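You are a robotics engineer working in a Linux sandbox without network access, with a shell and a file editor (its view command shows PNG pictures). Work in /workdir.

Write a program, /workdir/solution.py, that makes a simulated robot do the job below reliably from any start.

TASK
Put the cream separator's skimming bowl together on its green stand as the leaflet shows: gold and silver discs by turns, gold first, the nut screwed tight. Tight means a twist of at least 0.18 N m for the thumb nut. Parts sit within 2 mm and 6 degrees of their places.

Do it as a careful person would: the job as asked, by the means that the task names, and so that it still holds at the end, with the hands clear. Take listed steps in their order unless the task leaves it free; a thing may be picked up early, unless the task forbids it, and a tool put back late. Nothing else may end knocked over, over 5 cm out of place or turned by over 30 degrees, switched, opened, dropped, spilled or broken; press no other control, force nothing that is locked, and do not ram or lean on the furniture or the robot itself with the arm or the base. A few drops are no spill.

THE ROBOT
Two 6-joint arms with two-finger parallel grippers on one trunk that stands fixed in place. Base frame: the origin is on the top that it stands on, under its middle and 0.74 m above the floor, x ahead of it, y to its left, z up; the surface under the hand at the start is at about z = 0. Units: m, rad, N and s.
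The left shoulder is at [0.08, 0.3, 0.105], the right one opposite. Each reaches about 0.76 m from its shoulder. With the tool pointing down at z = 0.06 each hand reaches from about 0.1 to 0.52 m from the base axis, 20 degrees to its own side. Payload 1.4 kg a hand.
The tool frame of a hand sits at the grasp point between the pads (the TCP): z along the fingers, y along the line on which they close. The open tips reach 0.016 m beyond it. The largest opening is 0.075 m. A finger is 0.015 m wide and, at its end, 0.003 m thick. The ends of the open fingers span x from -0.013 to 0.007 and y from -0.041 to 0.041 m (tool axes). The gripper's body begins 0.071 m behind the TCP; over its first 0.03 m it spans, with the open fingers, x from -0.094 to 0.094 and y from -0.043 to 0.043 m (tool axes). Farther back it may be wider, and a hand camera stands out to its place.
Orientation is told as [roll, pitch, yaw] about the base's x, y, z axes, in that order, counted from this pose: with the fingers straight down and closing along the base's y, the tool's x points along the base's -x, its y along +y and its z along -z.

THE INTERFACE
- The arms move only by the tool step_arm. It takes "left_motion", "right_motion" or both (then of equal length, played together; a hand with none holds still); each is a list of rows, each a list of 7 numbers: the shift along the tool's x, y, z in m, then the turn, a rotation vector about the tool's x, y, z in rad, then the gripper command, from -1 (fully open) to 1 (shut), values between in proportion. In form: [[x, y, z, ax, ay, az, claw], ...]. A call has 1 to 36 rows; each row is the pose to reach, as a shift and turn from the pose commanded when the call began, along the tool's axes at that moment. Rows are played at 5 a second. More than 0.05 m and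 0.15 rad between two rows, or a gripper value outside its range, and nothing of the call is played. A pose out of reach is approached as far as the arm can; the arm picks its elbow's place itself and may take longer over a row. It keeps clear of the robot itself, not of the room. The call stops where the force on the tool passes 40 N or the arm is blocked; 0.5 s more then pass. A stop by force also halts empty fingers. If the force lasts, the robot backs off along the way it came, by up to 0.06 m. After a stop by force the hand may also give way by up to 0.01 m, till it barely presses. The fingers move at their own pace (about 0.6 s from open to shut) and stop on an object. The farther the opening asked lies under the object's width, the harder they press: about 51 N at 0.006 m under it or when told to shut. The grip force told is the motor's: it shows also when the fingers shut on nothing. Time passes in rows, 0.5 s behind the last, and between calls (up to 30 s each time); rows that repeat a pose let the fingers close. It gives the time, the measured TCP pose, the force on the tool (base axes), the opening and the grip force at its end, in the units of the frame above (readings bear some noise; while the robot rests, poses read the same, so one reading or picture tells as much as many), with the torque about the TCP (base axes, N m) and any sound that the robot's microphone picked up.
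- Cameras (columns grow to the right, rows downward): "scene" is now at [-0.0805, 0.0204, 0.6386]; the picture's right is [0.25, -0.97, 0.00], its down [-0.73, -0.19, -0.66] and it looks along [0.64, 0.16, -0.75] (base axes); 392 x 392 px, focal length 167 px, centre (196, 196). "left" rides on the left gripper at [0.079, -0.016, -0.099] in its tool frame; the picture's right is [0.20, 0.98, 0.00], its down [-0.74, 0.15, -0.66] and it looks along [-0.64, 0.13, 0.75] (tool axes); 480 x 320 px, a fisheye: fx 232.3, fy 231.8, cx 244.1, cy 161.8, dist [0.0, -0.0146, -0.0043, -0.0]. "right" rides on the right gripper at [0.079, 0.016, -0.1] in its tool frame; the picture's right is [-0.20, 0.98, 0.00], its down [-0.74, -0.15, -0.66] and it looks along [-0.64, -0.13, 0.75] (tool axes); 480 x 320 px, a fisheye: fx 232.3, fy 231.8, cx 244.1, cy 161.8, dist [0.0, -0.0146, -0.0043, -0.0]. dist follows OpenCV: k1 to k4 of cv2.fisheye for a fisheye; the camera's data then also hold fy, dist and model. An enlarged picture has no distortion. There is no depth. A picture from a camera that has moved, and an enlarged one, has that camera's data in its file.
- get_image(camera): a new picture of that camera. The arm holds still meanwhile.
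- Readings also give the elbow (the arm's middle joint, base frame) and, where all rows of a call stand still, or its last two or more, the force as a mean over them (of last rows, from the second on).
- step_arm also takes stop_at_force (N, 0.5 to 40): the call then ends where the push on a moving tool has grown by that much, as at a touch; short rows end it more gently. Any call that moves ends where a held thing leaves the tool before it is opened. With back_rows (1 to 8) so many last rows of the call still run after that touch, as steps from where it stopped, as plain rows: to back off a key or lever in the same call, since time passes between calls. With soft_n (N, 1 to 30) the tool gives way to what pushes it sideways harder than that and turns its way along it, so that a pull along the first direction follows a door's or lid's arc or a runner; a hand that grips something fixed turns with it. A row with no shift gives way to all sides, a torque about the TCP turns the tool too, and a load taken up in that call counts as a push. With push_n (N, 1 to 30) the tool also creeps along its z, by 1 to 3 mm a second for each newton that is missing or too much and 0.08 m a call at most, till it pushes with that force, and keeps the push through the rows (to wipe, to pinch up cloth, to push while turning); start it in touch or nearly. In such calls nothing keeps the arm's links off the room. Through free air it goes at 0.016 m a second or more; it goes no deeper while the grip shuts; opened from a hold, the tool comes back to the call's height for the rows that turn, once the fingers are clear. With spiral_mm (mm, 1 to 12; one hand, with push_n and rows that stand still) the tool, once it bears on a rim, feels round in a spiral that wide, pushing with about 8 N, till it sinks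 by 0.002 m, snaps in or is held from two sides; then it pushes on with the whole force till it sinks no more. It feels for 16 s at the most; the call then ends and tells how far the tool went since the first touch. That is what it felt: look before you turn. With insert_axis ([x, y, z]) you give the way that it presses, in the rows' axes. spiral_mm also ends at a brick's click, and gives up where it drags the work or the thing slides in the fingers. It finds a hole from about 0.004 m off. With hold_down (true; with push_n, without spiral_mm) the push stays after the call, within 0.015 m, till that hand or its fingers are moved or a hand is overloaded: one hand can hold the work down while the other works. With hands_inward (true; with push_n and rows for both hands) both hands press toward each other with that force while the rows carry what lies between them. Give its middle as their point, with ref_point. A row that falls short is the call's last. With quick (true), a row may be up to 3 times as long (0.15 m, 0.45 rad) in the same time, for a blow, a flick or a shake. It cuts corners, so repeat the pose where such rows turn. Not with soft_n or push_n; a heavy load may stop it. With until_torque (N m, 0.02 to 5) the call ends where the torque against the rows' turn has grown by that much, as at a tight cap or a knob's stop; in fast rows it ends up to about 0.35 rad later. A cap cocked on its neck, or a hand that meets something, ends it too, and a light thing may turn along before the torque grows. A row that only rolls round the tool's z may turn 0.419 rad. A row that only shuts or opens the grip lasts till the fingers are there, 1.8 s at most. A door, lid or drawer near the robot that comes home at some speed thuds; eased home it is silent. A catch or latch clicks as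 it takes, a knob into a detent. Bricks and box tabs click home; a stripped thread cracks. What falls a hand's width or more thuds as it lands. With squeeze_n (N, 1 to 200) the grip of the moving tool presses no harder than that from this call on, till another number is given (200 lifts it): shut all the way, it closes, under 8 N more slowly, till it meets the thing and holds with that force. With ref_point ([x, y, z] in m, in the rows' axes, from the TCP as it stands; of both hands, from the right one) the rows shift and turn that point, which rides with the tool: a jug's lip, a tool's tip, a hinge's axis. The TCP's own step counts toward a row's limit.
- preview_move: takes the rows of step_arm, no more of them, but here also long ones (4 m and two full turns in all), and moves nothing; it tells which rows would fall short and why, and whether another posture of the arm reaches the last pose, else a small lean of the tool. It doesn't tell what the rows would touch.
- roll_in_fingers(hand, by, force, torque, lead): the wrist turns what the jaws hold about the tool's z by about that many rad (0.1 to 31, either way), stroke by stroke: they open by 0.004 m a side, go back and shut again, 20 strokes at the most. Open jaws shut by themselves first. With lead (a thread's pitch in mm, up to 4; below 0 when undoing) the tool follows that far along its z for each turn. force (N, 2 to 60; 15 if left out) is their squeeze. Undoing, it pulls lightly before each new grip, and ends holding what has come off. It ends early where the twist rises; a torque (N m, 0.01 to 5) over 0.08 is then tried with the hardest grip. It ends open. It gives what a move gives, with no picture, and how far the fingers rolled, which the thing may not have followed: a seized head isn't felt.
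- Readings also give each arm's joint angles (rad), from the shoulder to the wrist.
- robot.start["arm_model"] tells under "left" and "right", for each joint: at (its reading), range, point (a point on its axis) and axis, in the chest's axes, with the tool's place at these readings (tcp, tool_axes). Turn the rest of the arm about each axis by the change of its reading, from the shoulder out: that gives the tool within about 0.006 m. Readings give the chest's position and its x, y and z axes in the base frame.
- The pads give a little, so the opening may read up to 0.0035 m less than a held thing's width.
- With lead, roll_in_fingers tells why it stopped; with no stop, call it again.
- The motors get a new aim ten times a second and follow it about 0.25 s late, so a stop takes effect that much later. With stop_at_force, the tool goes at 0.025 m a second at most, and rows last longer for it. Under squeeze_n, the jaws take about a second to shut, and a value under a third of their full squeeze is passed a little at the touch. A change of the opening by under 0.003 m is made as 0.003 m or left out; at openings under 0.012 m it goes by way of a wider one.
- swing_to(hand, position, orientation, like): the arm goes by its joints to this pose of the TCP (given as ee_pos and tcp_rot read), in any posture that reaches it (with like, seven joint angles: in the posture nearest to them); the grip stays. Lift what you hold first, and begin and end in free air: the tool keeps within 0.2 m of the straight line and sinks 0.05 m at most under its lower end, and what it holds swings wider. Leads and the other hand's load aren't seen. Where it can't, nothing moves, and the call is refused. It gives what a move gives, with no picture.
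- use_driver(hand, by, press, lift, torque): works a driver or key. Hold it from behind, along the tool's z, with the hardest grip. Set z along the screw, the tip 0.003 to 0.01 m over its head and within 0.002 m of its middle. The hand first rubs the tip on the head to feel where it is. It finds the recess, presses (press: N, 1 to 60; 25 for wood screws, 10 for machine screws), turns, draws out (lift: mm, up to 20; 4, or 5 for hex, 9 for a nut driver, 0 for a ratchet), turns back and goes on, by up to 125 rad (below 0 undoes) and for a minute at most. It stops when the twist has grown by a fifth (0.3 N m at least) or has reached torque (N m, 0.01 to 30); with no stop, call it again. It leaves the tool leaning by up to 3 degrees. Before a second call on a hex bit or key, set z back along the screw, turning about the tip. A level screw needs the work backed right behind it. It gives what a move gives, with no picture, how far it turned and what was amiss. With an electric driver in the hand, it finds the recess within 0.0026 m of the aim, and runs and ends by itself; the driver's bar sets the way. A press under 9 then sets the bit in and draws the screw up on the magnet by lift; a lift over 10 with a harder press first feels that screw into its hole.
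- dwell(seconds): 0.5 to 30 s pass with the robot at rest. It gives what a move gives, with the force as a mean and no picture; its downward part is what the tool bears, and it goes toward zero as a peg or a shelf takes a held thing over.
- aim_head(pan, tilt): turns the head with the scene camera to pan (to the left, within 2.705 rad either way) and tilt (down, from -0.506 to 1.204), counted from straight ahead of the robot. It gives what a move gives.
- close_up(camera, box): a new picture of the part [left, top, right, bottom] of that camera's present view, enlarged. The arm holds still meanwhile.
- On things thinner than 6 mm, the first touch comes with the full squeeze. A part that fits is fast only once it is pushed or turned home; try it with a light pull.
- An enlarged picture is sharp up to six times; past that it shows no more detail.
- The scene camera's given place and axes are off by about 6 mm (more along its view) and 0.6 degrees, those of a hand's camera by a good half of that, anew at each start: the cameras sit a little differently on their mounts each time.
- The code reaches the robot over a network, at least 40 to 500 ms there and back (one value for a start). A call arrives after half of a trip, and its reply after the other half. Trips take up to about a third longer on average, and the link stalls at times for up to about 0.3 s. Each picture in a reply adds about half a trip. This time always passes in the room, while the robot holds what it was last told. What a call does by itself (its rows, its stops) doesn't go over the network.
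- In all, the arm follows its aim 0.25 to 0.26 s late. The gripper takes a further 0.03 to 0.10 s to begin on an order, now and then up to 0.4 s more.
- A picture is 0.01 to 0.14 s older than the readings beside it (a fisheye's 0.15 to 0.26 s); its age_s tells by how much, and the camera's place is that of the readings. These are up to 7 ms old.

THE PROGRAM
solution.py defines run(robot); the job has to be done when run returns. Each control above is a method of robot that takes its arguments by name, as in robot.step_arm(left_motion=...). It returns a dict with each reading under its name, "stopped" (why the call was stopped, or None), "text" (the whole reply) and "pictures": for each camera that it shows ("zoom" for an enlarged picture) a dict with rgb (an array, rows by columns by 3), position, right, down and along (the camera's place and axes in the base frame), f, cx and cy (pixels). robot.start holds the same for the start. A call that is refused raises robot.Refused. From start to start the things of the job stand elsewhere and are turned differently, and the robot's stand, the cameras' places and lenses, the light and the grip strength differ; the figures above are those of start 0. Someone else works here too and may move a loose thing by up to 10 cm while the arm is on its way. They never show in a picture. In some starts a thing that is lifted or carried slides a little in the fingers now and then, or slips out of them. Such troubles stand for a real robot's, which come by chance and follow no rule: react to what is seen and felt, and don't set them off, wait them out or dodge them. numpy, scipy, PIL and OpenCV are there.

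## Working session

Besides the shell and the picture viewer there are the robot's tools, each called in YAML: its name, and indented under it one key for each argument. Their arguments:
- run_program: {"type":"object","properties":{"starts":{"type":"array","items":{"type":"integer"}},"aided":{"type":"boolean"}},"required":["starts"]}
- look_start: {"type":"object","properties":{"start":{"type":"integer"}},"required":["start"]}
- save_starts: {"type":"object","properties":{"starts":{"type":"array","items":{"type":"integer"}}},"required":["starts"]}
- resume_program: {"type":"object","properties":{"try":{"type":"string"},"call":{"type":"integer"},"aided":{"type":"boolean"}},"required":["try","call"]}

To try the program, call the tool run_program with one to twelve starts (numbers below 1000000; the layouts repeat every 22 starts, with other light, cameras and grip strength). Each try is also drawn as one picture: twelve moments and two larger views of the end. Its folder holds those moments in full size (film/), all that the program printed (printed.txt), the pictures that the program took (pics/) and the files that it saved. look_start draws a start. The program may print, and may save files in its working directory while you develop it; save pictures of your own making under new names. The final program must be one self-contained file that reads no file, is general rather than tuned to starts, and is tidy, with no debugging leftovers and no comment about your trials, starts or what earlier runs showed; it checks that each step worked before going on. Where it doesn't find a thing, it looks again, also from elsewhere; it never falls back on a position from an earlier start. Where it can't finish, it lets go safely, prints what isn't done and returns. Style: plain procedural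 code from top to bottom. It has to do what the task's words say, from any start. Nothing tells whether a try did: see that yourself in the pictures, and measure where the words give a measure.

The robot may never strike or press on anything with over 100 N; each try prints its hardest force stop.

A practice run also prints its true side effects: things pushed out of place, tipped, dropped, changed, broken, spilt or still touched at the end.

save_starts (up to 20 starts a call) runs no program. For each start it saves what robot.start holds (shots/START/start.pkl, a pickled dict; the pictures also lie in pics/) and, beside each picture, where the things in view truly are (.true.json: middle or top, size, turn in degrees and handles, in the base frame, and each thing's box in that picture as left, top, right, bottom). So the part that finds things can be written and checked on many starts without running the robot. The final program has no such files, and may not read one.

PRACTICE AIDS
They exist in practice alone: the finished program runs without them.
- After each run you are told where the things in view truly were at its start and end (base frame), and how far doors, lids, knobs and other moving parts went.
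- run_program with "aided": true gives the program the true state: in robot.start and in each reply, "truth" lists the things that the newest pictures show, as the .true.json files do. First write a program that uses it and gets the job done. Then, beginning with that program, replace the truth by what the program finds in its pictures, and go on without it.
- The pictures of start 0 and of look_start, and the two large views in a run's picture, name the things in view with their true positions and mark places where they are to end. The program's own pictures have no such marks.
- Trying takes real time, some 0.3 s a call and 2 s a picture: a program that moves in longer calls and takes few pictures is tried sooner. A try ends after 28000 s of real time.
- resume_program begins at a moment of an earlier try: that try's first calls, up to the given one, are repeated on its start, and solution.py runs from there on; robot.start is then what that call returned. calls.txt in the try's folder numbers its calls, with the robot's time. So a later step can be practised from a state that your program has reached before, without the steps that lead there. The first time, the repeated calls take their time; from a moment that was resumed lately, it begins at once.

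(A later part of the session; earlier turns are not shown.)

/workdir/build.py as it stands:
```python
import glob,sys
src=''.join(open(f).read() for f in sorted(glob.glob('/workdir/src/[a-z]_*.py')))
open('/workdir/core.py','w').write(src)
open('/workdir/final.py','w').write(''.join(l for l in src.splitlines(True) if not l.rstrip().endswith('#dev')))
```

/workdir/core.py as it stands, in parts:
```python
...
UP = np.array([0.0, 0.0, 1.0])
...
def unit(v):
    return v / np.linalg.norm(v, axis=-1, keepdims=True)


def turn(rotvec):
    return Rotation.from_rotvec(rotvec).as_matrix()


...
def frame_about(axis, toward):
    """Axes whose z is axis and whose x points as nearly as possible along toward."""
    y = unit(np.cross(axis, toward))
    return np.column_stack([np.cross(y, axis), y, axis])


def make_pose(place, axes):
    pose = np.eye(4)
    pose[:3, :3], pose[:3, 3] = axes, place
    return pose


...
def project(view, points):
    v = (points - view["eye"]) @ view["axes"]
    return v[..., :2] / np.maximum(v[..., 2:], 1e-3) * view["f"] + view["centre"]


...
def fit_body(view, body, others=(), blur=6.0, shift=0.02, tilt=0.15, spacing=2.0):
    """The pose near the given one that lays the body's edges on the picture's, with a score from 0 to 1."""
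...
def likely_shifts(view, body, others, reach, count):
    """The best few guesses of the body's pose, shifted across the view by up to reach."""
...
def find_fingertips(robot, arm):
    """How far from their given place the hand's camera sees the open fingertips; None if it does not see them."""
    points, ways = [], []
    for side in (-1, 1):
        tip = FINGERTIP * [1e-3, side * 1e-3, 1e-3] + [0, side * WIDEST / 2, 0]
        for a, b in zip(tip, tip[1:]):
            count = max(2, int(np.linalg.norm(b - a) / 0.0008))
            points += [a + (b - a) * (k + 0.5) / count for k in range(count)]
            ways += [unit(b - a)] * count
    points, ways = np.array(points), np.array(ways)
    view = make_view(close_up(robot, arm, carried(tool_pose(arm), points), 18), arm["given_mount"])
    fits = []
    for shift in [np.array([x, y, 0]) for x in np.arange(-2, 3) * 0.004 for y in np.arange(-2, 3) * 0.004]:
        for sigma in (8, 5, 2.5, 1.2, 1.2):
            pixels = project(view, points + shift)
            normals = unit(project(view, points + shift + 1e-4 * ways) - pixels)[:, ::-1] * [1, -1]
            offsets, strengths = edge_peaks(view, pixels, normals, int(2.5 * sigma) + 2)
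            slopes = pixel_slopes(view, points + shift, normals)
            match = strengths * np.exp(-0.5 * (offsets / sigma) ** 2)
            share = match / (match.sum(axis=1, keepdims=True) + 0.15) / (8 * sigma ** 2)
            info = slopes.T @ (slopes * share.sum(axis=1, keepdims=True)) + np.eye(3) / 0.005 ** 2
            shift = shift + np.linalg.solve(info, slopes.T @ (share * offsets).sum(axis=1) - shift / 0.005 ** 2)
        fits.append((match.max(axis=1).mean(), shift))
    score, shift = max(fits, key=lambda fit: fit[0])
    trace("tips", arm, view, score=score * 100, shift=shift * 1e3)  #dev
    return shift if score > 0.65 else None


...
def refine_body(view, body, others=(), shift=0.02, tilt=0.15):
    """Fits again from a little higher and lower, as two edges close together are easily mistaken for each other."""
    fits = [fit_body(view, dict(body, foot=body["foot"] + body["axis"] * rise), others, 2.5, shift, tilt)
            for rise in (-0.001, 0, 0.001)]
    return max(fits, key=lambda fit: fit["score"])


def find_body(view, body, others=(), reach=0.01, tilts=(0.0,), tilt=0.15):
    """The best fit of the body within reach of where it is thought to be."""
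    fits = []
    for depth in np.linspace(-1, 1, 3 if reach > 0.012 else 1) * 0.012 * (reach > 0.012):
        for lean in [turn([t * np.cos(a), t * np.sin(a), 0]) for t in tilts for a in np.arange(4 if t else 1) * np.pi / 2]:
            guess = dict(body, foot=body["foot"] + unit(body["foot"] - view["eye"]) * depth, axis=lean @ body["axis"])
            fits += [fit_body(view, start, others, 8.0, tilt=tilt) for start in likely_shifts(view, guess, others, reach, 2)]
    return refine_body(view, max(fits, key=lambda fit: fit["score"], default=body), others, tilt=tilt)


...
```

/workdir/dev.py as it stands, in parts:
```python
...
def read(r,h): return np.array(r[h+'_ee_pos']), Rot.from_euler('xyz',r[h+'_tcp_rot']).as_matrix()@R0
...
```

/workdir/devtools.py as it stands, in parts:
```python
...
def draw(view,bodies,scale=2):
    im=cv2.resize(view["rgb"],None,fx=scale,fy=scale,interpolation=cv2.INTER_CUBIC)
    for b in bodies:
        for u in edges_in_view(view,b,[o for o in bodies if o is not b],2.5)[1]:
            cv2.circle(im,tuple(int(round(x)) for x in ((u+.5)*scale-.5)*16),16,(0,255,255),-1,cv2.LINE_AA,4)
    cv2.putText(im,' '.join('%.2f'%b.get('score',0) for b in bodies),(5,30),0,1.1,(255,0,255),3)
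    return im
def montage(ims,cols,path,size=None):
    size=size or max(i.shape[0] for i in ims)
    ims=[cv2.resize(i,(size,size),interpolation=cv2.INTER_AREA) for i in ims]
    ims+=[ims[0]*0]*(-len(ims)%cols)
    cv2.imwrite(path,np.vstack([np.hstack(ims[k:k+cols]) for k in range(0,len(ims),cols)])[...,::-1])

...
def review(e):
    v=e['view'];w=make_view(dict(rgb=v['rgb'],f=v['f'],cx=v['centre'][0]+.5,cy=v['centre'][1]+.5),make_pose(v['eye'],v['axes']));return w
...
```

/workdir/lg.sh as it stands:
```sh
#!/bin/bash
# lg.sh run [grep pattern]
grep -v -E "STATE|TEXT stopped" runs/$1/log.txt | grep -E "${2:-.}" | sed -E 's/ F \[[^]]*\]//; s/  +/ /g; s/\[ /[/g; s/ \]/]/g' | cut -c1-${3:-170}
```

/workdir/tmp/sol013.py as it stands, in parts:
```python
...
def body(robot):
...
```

View /workdir/tmp/a.png

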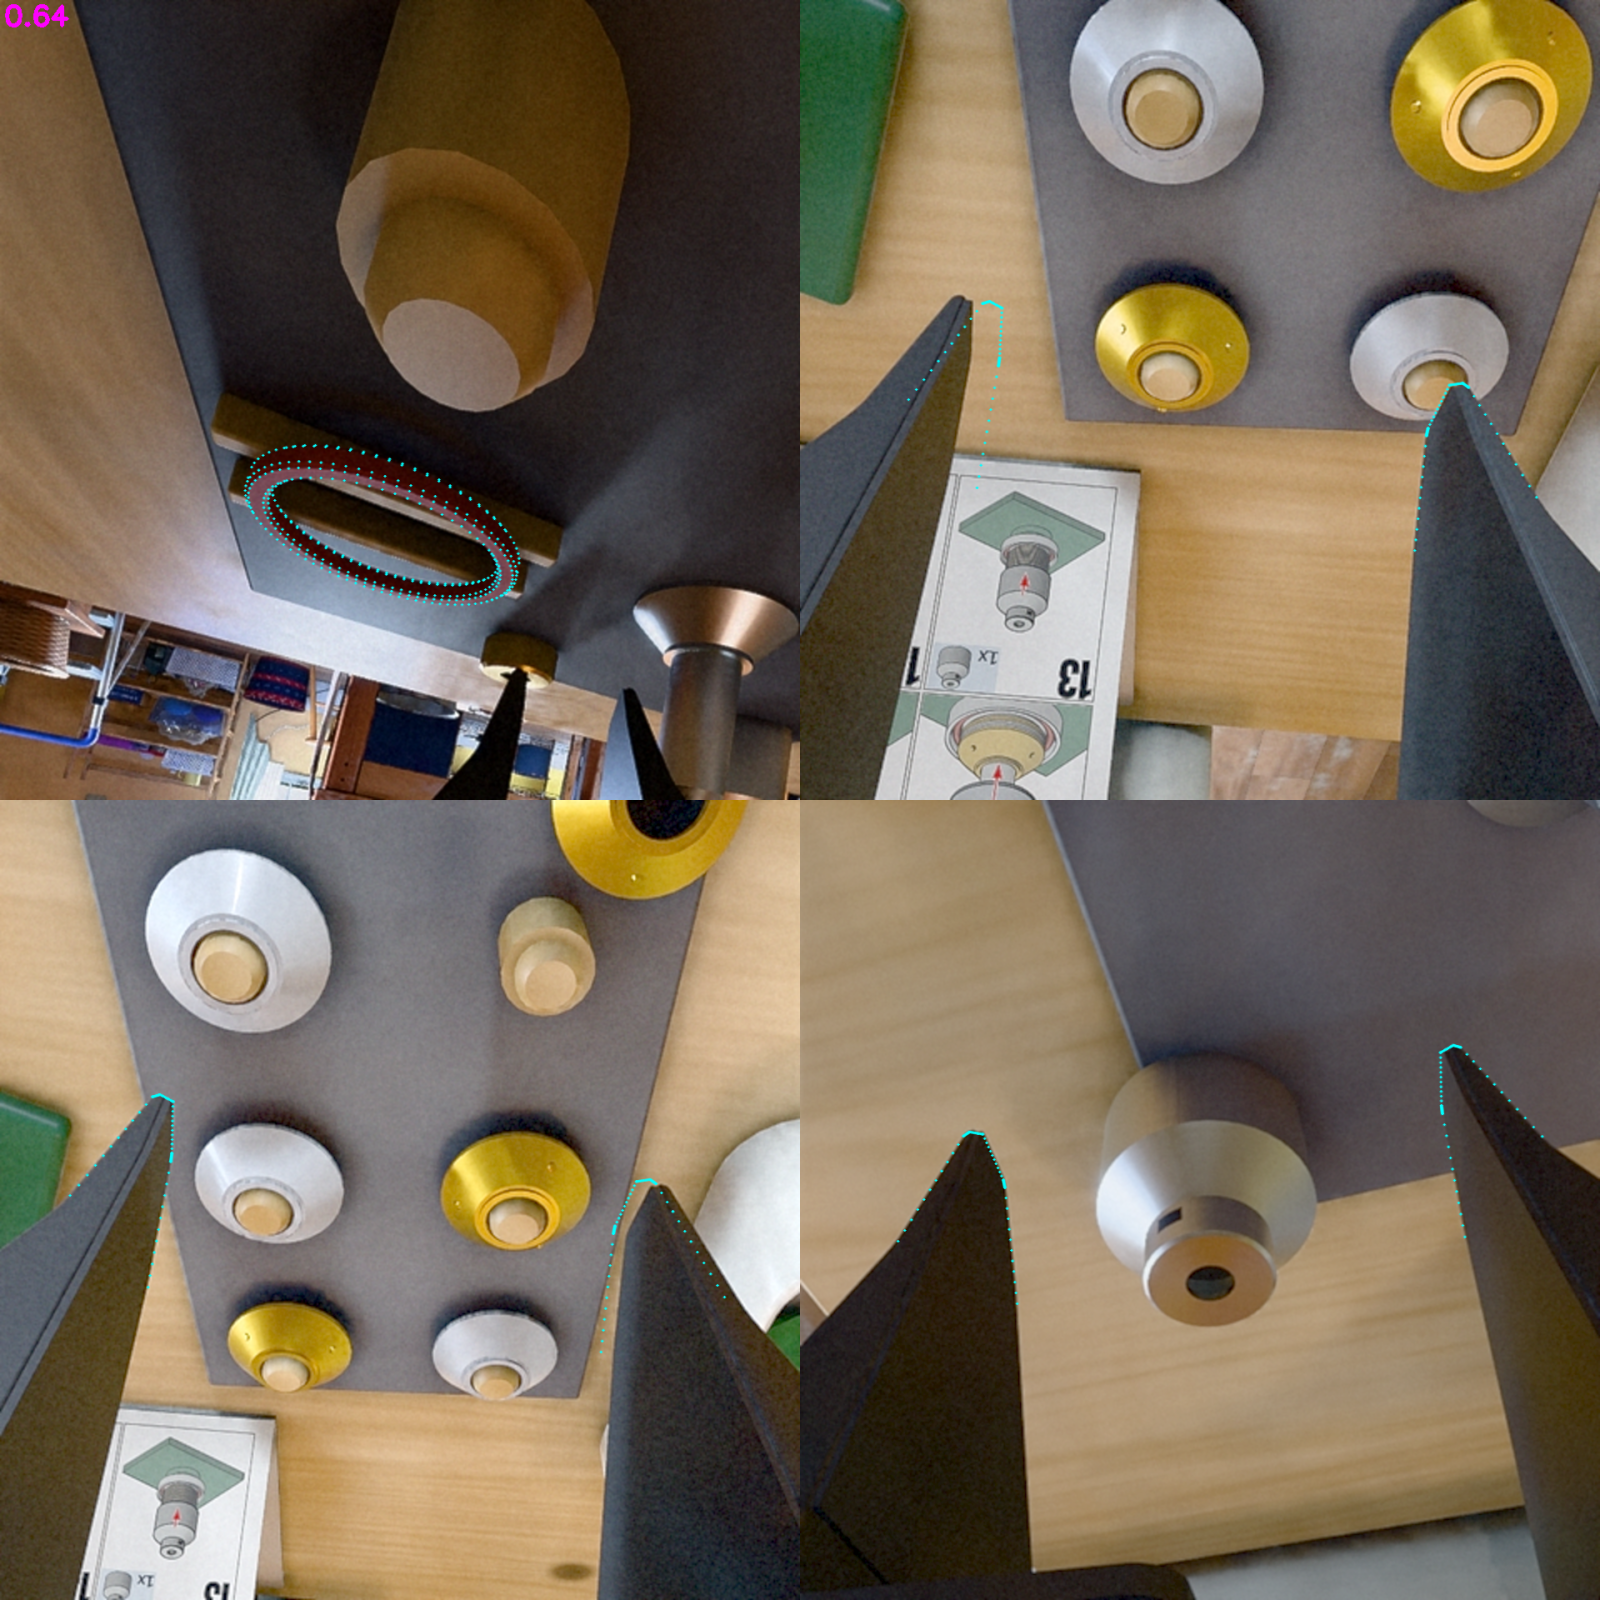

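```bash
cd /workdir; python - <<'E'
p='src/d_look.py';s=open(p).read()
old=s[s.index("    fits = []\n    for shift in [np.array([x, y, 0])"):s.index("        for sigma in (8, 5, 2.5, 1.2, 1.2):")]
s=s.replace(old,'''    sight = frame_about(unit(points.mean(axis=0) - view["eye"]), [1, 0, 0])
    fits = []
    for shift in np.array(list(itertools.product(range(-2, 3), range(-2, 3), range(-3, 4)))) * 0.004 @ sight.T:
''')
s=s.replace('''for depth in np.linspace(-1, 1, 3 if reach > 0.012 else 1) * 0.012 * (reach > 0.012):''','''for depth in np.arange(-int(reach / 0.013), int(reach / 0.013) + 1) * 0.012:''')
open(p,'w').write(s)
E
python build.py; cat > tmp/r1.py <<'E'
import sys; sys.path.insert(0,'/workdir')
from devtools import *
import core
for run in ('019_start30','019_start34','017_start1'):
  L=pickle.load(open(f'runs/{run}/log.pkl','rb'))['views']
  for e in L:
    if e['tag']!='tips': continue
    v=e['view'];core.close_up=lambda *a:dict(rgb=v['rgb'],f=v['f'],cx=v['centre'][0]+.5,cy=v['centre'][1]+.5)
    core.trace=lambda *a,**k:print(run,e['arm']['hand'],{x:np.round(y,1) for x,y in k.items()},end=' ')
    t=time.time();find_fingertips(None,dict(e['arm'],joints=e['arm']['joints'],given_mount=make_pose(v['eye'],v['axes'])));print(round(time.time()-t,1))
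L=pickle.load(open('runs/019_start30/log.pkl','rb'))['views']
e=L[8];v=review(e);g=e['guess'];t=time.time();f=find_body(v,g,(),.03,(0,.2));print(round(f['score'],2),np.round((f['foot']-g['foot'])*1e3,1),np.degrees(f['axis'][:2]).round(1),time.time()-t)
f=find_body(v,g,(),.04,(0,.1));print(round(f['score'],2),np.round((f['foot']-g['foot'])*1e3,1),np.degrees(f['axis'][:2]).round(1),time.time()-t)
E
python tmp/r1.py
```

```text
019_start30 left {'score': np.float32(62.0), 'shift': array([-1.6,  3.1, -2.1])} 0.4
019_start30 left {'score': np.float32(72.0), 'shift': array([ 0.2, -0.6, -5.3])} 0.4
019_start30 left {'score': np.float32(61.0), 'shift': array([-0.3,  2.1, -4.7])} 0.4
019_start30 left {'score': np.float32(95.0), 'shift': array([ 2.4,  0.1, -8.8])} 0.4
019_start30 left {'score': np.float32(61.1), 'shift': array([-1.1, -0.9, -3.2])} 0.4
019_start30 right {'score': np.float32(87.4), 'shift': array([4.3, 3.2, 1.4])} 0.4
019_start30 right {'score': np.float32(84.0), 'shift': array([4.2, 3.2, 1.4])} 0.4
019_start34 left {'score': np.float32(96.3), 'shift': array([ 1. , -0.5,  1.6])} 0.4
019_start34 left {'score': np.float32(97.4), 'shift': array([ 1. , -0.6,  1.6])} 0.4
019_start34 right {'score': np.float32(87.6), 'shift': array([2.1, 2.8, 1.3])} 0.4
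019_start34 right {'score': np.float32(94.3), 'shift': array([2.1, 2.8, 1.3])} 0.4
017_start1 left {'score': np.float32(94.3), 'shift': array([ 3.9,  5.6, -0.8])} 0.4
017_start1 left {'score': np.float32(96.3), 'shift': array([ 3.9,  5.5, -0.9])} 0.5
017_start1 right {'score': np.float32(97.3), 'shift': array([-2.6, -1.6, -1.8])} 0.4
017_start1 right {'score': np.float32(94.6), 'shift': array([-2.6, -1.6, -1.7])} 0.4
0.45 [ -9.2 -29.5  10.1] [-5.2 -0.6] 0.6067852973937988
0.48 [-12.1 -35.1  10. ] [-2.1 -4.6] 1.4998552799224854
```

```bash
cd /workdir; python - <<'E'
p='src/d_look.py';s=open(p).read()
s=s.replace('''(share * offsets).sum(axis=1) - shift / 0.005 ** 2)''','''(share * offsets).sum(axis=1))''')
open(p,'w').write(s)
E
python build.py; python tmp/r1.py | cut -c1-110 | head -15; cat > tmp/r2.py <<'E'
import sys; sys.path.insert(0,'/workdir')
from devtools import *
import core
def fb(view, body, others=(), reach=0.01, tilts=(0.0,), tilt=0.15,blur=8.,cnt=2):
    fits = []
    for depth in np.arange(-int(reach / 0.013), int(reach / 0.013) + 1) * 0.012:
        for lean in [turn([t * np.cos(a), t * np.sin(a), 0]) for t in tilts for a in np.arange(4 if t else 1) * np.pi / 2]:
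            guess = dict(body, foot=body["foot"] + unit(body["foot"] - view["eye"]) * depth, axis=lean @ body["axis"])
            fits += [fit_body(view, start, others, blur, tilt=tilt) for start in likely_shifts(view, guess, others, reach, cnt)]
    return refine_body(view, max(fits, key=lambda fit: fit["score"], default=body), others, tilt=tilt)
E=[]
for run in ('019_start30','019_start34','017_start1','017_start15'):
  L=pickle.load(open(f'runs/{run}/log.pkl','rb'))['views']
  prev=None
  for i,e in enumerate(L):
    if e['tag']=='sight' and (prev is None or prev['tag']!='sight'): E.append((run,i,e))
    prev=e
print(len(E))
rng=np.random.default_rng(1);T=[]
for run,i,e in E:
    b=e['bodies'][0]
    if (run,i)==('019_start30',8): b=dict(b,foot=e['guess']['foot']+np.array([-10.5,-23.5,15.1])*1e-3,axis=unit(np.array([-.073,.066,1])),score=.64)
    elif b['score']<.6: continue
    for k in range(6 if b['kind']=='ring' else 1):
        T.append((review(e),b,dict(b,foot=b['foot']+rng.normal(0,.011,3),axis=unit(b['axis']+np.r_[rng.normal(0,.06,2),0]))))
print(len(T))
for kw in (dict(tilts=(0,.2)),dict(tilts=(0,.2),blur=4.),dict(tilts=(0,.1),blur=4.),dict(tilts=(0,.1),blur=8.),dict(tilts=(0,.1,.2),blur=4.),dict(tilts=(0,.1),blur=3.,cnt=3)):
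    t=time.time();bad=[]
    for v,b,g in T:
        f=fb(v,g,(),.03,**kw)
        if np.linalg.norm(f['foot']-b['foot'])>.002: bad.append((b['kind'],round(f['score'],2),round(b['score'],2)))
    print(kw,len(bad),round((time.time()-t)/len(T),2),bad)
E
python tmp/r2.py
```

```text
019_start30 left {'score': np.float32(65.1), 'shift': array([ 2. , -0.1, -6.3])} 0.4
019_start30 left {'score': np.float32(67.9), 'shift': array([ 0.3, -0.5, -5.3])} 0.4
019_start30 left {'score': np.float32(58.9), 'shift': array([  4.3,  -1.4, -12.1])} 0.4
019_start30 left {'score': np.float32(94.4), 'shift': array([ 2.4,  0.1, -8.9])} 0.4
019_start30 left {'score': np.float32(56.6), 'shift': array([-0.8, -0.8, -3.9])} 0.4
019_start30 right {'score': np.float32(87.4), 'shift': array([4.3, 3.2, 1.4])} 0.4
019_start30 right {'score': np.float32(84.1), 'shift': array([4.2, 3.2, 1.4])} 0.4
019_start34 left {'score': np.float32(96.3), 'shift': array([ 1. , -0.5,  1.6])} 0.4
019_start34 left {'score': np.float32(97.4), 'shift': array([ 1. , -0.5,  1.7])} 0.4
019_start34 right {'score': np.float32(87.6), 'shift': array([2.1, 2.8, 1.3])} 0.4
019_start34 right {'score': np.float32(94.3), 'shift': array([2.1, 2.8, 1.3])} 0.4
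017_start1 left {'score': np.float32(94.3), 'shift': array([ 3.9,  5.6, -0.8])} 0.4
017_start1 left {'score': np.float32(96.3), 'shift': array([ 3.9,  5.5, -0.9])} 0.4
017_start1 right {'score': np.float32(97.3), 'shift': array([-2.6, -1.6, -1.8])} 0.4
017_start1 right {'score': np.float32(94.6), 'shift': array([-2.6, -1.6, -1.7])} 0.4
64
83
{'tilts': (0, 0.2)} 8 0.46 [('ring', 0.48, 0.64), ('ring', 0.51, 0.64), ('ring', 0.51, 0.64), ('ring', 0.48, 0.64), ('nut', 0.57, 0.64), ('nut', 0.58, 0.69), ('nut', 0.56, 0.6), ('nut', 0.59, 0.63)]
{'tilts': (0, 0.2), 'blur': 4.0} 9 0.39 [('ring', 0.56, 0.64), ('ring', 0.63, 0.8), ('ring', 0.6, 0.77), ('ring', 0.6, 0.77), ('nut', 0.69, 0.64), ('nut', 0.54, 0.69), ('nut', 0.58, 0.6), ('nut', 0.52, 0.63), ('ring', 0.65, 0.83)]
{'tilts': (0, 0.1), 'blur': 4.0} 5 0.4 [('ring', 0.5, 0.64), ('nut', 0.69, 0.64), ('nut', 0.73, 0.69), ('nut', 0.7, 0.6), ('nut', 0.7, 0.63)]
{'tilts': (0, 0.1), 'blur': 8.0} 5 0.47 [('ring', 0.48, 0.64), ('nut', 0.56, 0.64), ('nut', 0.58, 0.69), ('nut', 0.56, 0.6), ('nut', 0.67, 0.63)]
{'tilts': (0, 0.1, 0.2), 'blur': 4.0} 4 0.71 [('nut', 0.69, 0.64), ('nut', 0.54, 0.69), ('nut', 0.7, 0.6), ('nut', 0.7, 0.63)]
{'tilts': (0, 0.1), 'blur': 3.0, 'cnt': 3} 6 0.53 [('ring', 0.52, 0.64), ('ring', 0.63, 0.8), ('nut', 0.69, 0.64), ('nut', 0.73, 0.69), ('nut', 0.69, 0.6), ('nut', 0.71, 0.63)]
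```

```bash
cd /workdir; sed -i 's/for sigma in (8, 5, 2.5, 1.2, 1.2):/for sigma in (14, 10, 7, 4, 2.5, 1.2, 1.2):/' src/d_look.py; python build.py; python tmp/r1.py | cut -c1-110 | head -7;  sed -i 's/itertools.product(range(-2, 3), range(-2, 3), range(-3, 4)))) \* 0.004/itertools.product(range(-4, 5), range(-4, 5), range(-6, 7, 2)))) * 0.0022/' src/d_look.py; python build.py; python tmp/r1.py | cut -c1-110 | head -15; for r in 019_start30 019_start34 017_start1 017_start15; do ./lg.sh $r "sight . nut|both . nut" 120; done; cat > tmp/r3.py <<'E'
import sys; sys.path.insert(0,'/workdir')
from devtools import *
ims=[]
for run in ('019_start30','019_start34','017_start1','017_start15'):
  L=pickle.load(open(f'runs/{run}/log.pkl','rb'))['views']
  for e in [e for e in L if e['tag']=='sight' and e['bodies'][0]['kind']=='nut'][:2]:
    v=review(e);im=draw(v,e['bodies'],3);c=project(v,e['bodies'][0]['foot']+UP*.007)*3;s=int(v['f']*.025/np.linalg.norm(v['eye']-e['bodies'][0]['foot'])*3)
    ims.append(cv2.getRectSubPix(im,(2*s,2*s),tuple(c)))
montage(ims,4,'tmp/a.png',400)
E
python tmp/r3.py
```

```text
019_start30 left {'score': np.float32(83.6), 'shift': array([ 2.5,  0. , -8.8])} 0.7
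019_start30 left {'score': np.float32(72.7), 'shift': array([ 2.1,  0. , -7.8])} 0.7
019_start30 left {'score': np.float32(60.6), 'shift': array([-0. ,  1.9, -5.1])} 0.7
019_start30 left {'score': np.float32(95.3), 'shift': array([ 2.4,  0.1, -8.9])} 0.7
019_start30 left {'score': np.float32(61.9), 'shift': array([-1.4, -1. , -2.6])} 0.7
019_start30 right {'score': np.float32(87.3), 'shift': array([4.3, 3.2, 1.4])} 0.7
019_start30 right {'score': np.float32(83.9), 'shift': array([4.2, 3.2, 1.4])} 0.7
019_start30 left {'score': np.float32(83.3), 'shift': array([ 2.5,  0. , -8.8])} 2.5
019_start30 left {'score': np.float32(95.5), 'shift': array([ 2.4,  0.1, -8.9])} 2.5
019_start30 left {'score': np.float32(90.1), 'shift': array([ 2.4,  0.1, -8.7])} 2.4
019_start30 left {'score': np.float32(95.3), 'shift': array([ 2.4,  0.1, -8.9])} 2.5
019_start30 left {'score': np.float32(88.0), 'shift': array([ 2.3,  0.1, -8.7])} 2.6
019_start30 right {'score': np.float32(87.4), 'shift': array([4.3, 3.2, 1.4])} 2.6
019_start30 right {'score': np.float32(84.0), 'shift': array([4.3, 3.2, 1.4])} 2.3
019_start34 left {'score': np.float32(96.3), 'shift': array([ 1. , -0.5,  1.6])} 2.2
019_start34 left {'score': np.float32(97.4), 'shift': array([ 1. , -0.5,  1.7])} 2.2
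019_start34 right {'score': np.float32(87.7), 'shift': array([2.1, 2.8, 1.3])} 2.2
019_start34 right {'score': np.float32(94.3), 'shift': array([2.1, 2.8, 1.3])} 2.3
017_start1 left {'score': np.float32(94.3), 'shift': array([ 3.9,  5.5, -0.8])} 2.4
017_start1 left {'score': np.float32(96.3), 'shift': array([ 3.9,  5.5, -0.9])} 2.2
017_start1 right {'score': np.float32(97.3), 'shift': array([-2.6, -1.6, -1.8])} 2.2
017_start1 right {'score': np.float32(94.6), 'shift': array([-2.6, -1.6, -1.7])} 2.2
[246 497.4] v78 sight R nut 0.81 d [-7.4 -3. 0.3] ax [1. 0.4]
[248 500.6] v79 sight R nut 0.72 d [-0.2 -0.4 -0.9] ax [0.8 0.3]
[253 512.1] v80 both R nut 0.80 stand 0.74 d [1.8 0.6 -0.5] ax [0.1 -0.2]
[255 515.4] v81 both R nut 0.81 stand 0.76 d [-0.5 0.4 0.] ax [0.1 -0.1]
[257 518.7] v82 both R nut 0.80 stand 0.75 d [-0.5 0.3 -0.1] ax [0.1 -0.1]
[218 409.3] v74 sight R nut 0.82 d [1.5 0.4 -0.6] ax [0.5 0.1]
[220 412.5] v75 sight R nut 0.73 d [-1.1 0.2 -0.] ax [0.4 0.1]
[225 422.7] v76 both R nut 0.87 stand 0.73 d [-0.1 0.2 -1.2] ax [0.7 -0.3]
[227 425.3] v77 both R nut 0.87 stand 0.73 d [-1.5 0.8 0.4] ax [0.6 -0.3]
[212 353.6] v70 sight L nut 0.91 d [9.2 -1.5 6.4] ax [-0.1 1.1]
[214 356.2] v71 sight L nut 0.79 d [-0. -0.2 -0.4] ax [-0. 0.9]
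[219 364.8] v72 both L nut 0.86 stand 0.76 d [-0.1 -0.6 -1.3] ax [0.3 0.2]
[221 366.9] v73 both L nut 0.86 stand 0.75 d [-0. -1.8 1.8] ax [0.1 0.3]
[291 600.2] v82 sight L nut 0.64 d [-3.6 26.7 13.8] ax [20.6 1.1]
[303 619.5] v84 sight R nut 0.69 d [23. 23.2 6.] ax [19. 0.8]
[315 638.6] v86 sight L nut 0.60 d [-11.7 31.5 14.8] ax [20.8 0.9]
[327 657.9] v88 sight R nut 0.50 d [15.7 17.4 6.8] ax [21. 0.6]
[339 678.0] v90 sight L nut 0.63 d [-12.5 23.8 19.9] ax [19.2 0.7]
[213 367.1] v72 sight R nut 0.82 d [-11.7 -5.2 -0.2] ax [1.1 -0.5]
[215 369.8] v73 sight R nut 0.75 d [-0.4 -0.3 -0.3] ax [0.9 -0.2]
[220 380.0] v74 both R nut 0.84 stand 0.67 d [0.6 3.2 -0.1] ax [1.2 -0.4]
[222 382.4] v75 both R nut 0.85 stand 0.67 d [-2.1 0.5 -0.1] ax [1. -0.2]
[308 661.4] v86 sight L nut 0.46 d [-22.4 -10.5 11.7] ax [21.7 -0.8]
[330 697.8] v90 sight L nut 0.47 d [9.3 -11.9 30.] ax [-21.5 4.3]
[352 733.2] v94 sight L nut 0.26 d [-14.1 -15.4 -6.5] ax [22.1 9.]
[374 767.4] v98 sight L nut 0.29 d [11. -12.3 -31.3] ax [13.3 6.4]
[396 801.6] v102 sight R nut 0.57 d [4.7 -2.1 15.5] ax [21.3 5.6]
```

View /workdir/tmp/a.png

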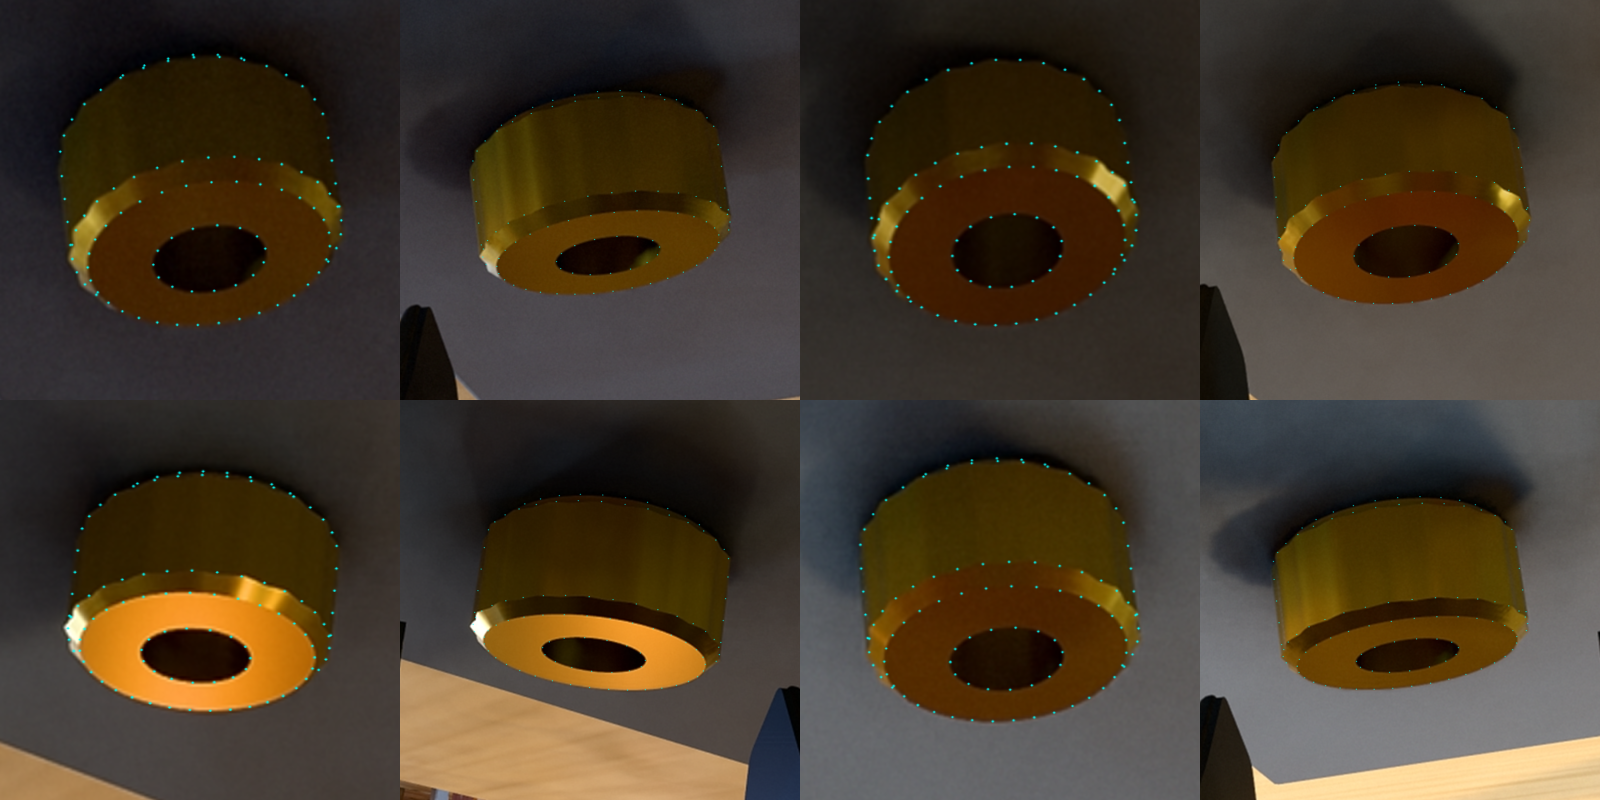

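```bash
cd /workdir; cat > tmp/r2.py <<'E'
import sys; sys.path.insert(0,'/workdir')
from devtools import *
import core
def fb(view, body, others=(), reach=0.01, tilts=(0.0,), tilt=0.15,blur=8.,cnt=2):
    fits = []
    for depth in np.arange(-int(reach / 0.013), int(reach / 0.013) + 1) * 0.012:
        for lean in [turn([t * np.cos(a), t * np.sin(a), 0]) for t in tilts for a in np.arange(4 if t else 1) * np.pi / 2]:
            guess = dict(body, foot=body["foot"] + unit(body["foot"] - view["eye"]) * depth, axis=lean @ body["axis"])
            fits += [fit_body(view, start, others, b, tilt=tilt) for start in likely_shifts(view, guess, others, reach, cnt) for b in np.atleast_1d(blur)]
    return refine_body(view, max(fits, key=lambda fit: fit["score"], default=body), others, tilt=tilt)
rng=np.random.default_rng(1);T=[]
for run in ('019_start30','019_start34','017_start1','017_start15'):
  L=pickle.load(open(f'runs/{run}/log.pkl','rb'))['views']
  for i,e in enumerate(L):
    if e['tag']=='both':
        b,s=e['bodies'];v=review(e)
        T.append((v,b,dict(b,foot=b['foot']+rng.normal(0,.003,3),axis=unit(b['axis']+np.r_[rng.normal(0,.06,2),0])),[s],.006,.15))
        T.append((v,s,dict(s,foot=s['foot']+rng.normal(0,.003,3),axis=unit(s['axis']+np.r_[rng.normal(0,.015,2),0])),[b],.008,.05))
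print(len(T))
for kw in (dict(blur=8.),dict(blur=5.5),dict(blur=4.),dict(blur=(4.,9.))):
    t=time.time();bad=[]
    for v,b,g,o,r,ti in T:
        f=fb(v,g,o,r,tilt=ti,**kw)
        if np.linalg.norm(f['foot']-b['foot'])>.0015 and f['score']<b['score']-.01: bad.append((b['kind'],round(f['score'],2),round(b['score'],2)))
    print(kw,len(bad),round((time.time()-t)/len(T),2),bad[:14])
E
python tmp/r2.py
```

```text
258
{'blur': 8.0} 12 0.07 [('ring', 0.36, 0.68), ('ring', 0.41, 0.68), ('ring', 0.4, 0.59), ('ring', 0.46, 0.67), ('ring', 0.44, 0.66), ('ring', 0.38, 0.67), ('distributor', 0.32, 0.73), ('distributor', 0.43, 0.7), ('ring', 0.39, 0.67), ('disc', 0.55, 0.69), ('stand', 0.55, 0.62), ('disc', 0.51, 0.76)]
{'blur': 5.5} 19 0.06 [('ring', 0.35, 0.68), ('ring', 0.45, 0.68), ('disc', 0.4, 0.66), ('stand', 0.51, 0.77), ('disc', 0.48, 0.76), ('ring', 0.39, 0.59), ('ring', 0.44, 0.67), ('ring', 0.45, 0.67), ('ring', 0.41, 0.66), ('ring', 0.38, 0.67), ('ring', 0.55, 0.73), ('distributor', 0.29, 0.73), ('distributor', 0.43, 0.7), ('ring', 0.43, 0.67)]
{'blur': 4.0} 21 0.06 [('ring', 0.42, 0.66), ('ring', 0.35, 0.68), ('ring', 0.44, 0.68), ('ring', 0.39, 0.67), ('disc', 0.38, 0.66), ('stand', 0.51, 0.77), ('disc', 0.47, 0.76), ('ring', 0.39, 0.59), ('ring', 0.44, 0.67), ('ring', 0.45, 0.67), ('ring', 0.41, 0.66), ('ring', 0.38, 0.67), ('ring', 0.54, 0.73), ('distributor', 0.29, 0.73)]
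{'blur': (4.0, 9.0)} 10 0.08 [('ring', 0.35, 0.68), ('ring', 0.44, 0.68), ('ring', 0.39, 0.59), ('ring', 0.45, 0.67), ('ring', 0.45, 0.66), ('ring', 0.38, 0.67), ('distributor', 0.46, 0.7), ('ring', 0.43, 0.67), ('disc', 0.55, 0.69), ('disc', 0.51, 0.76)]
```

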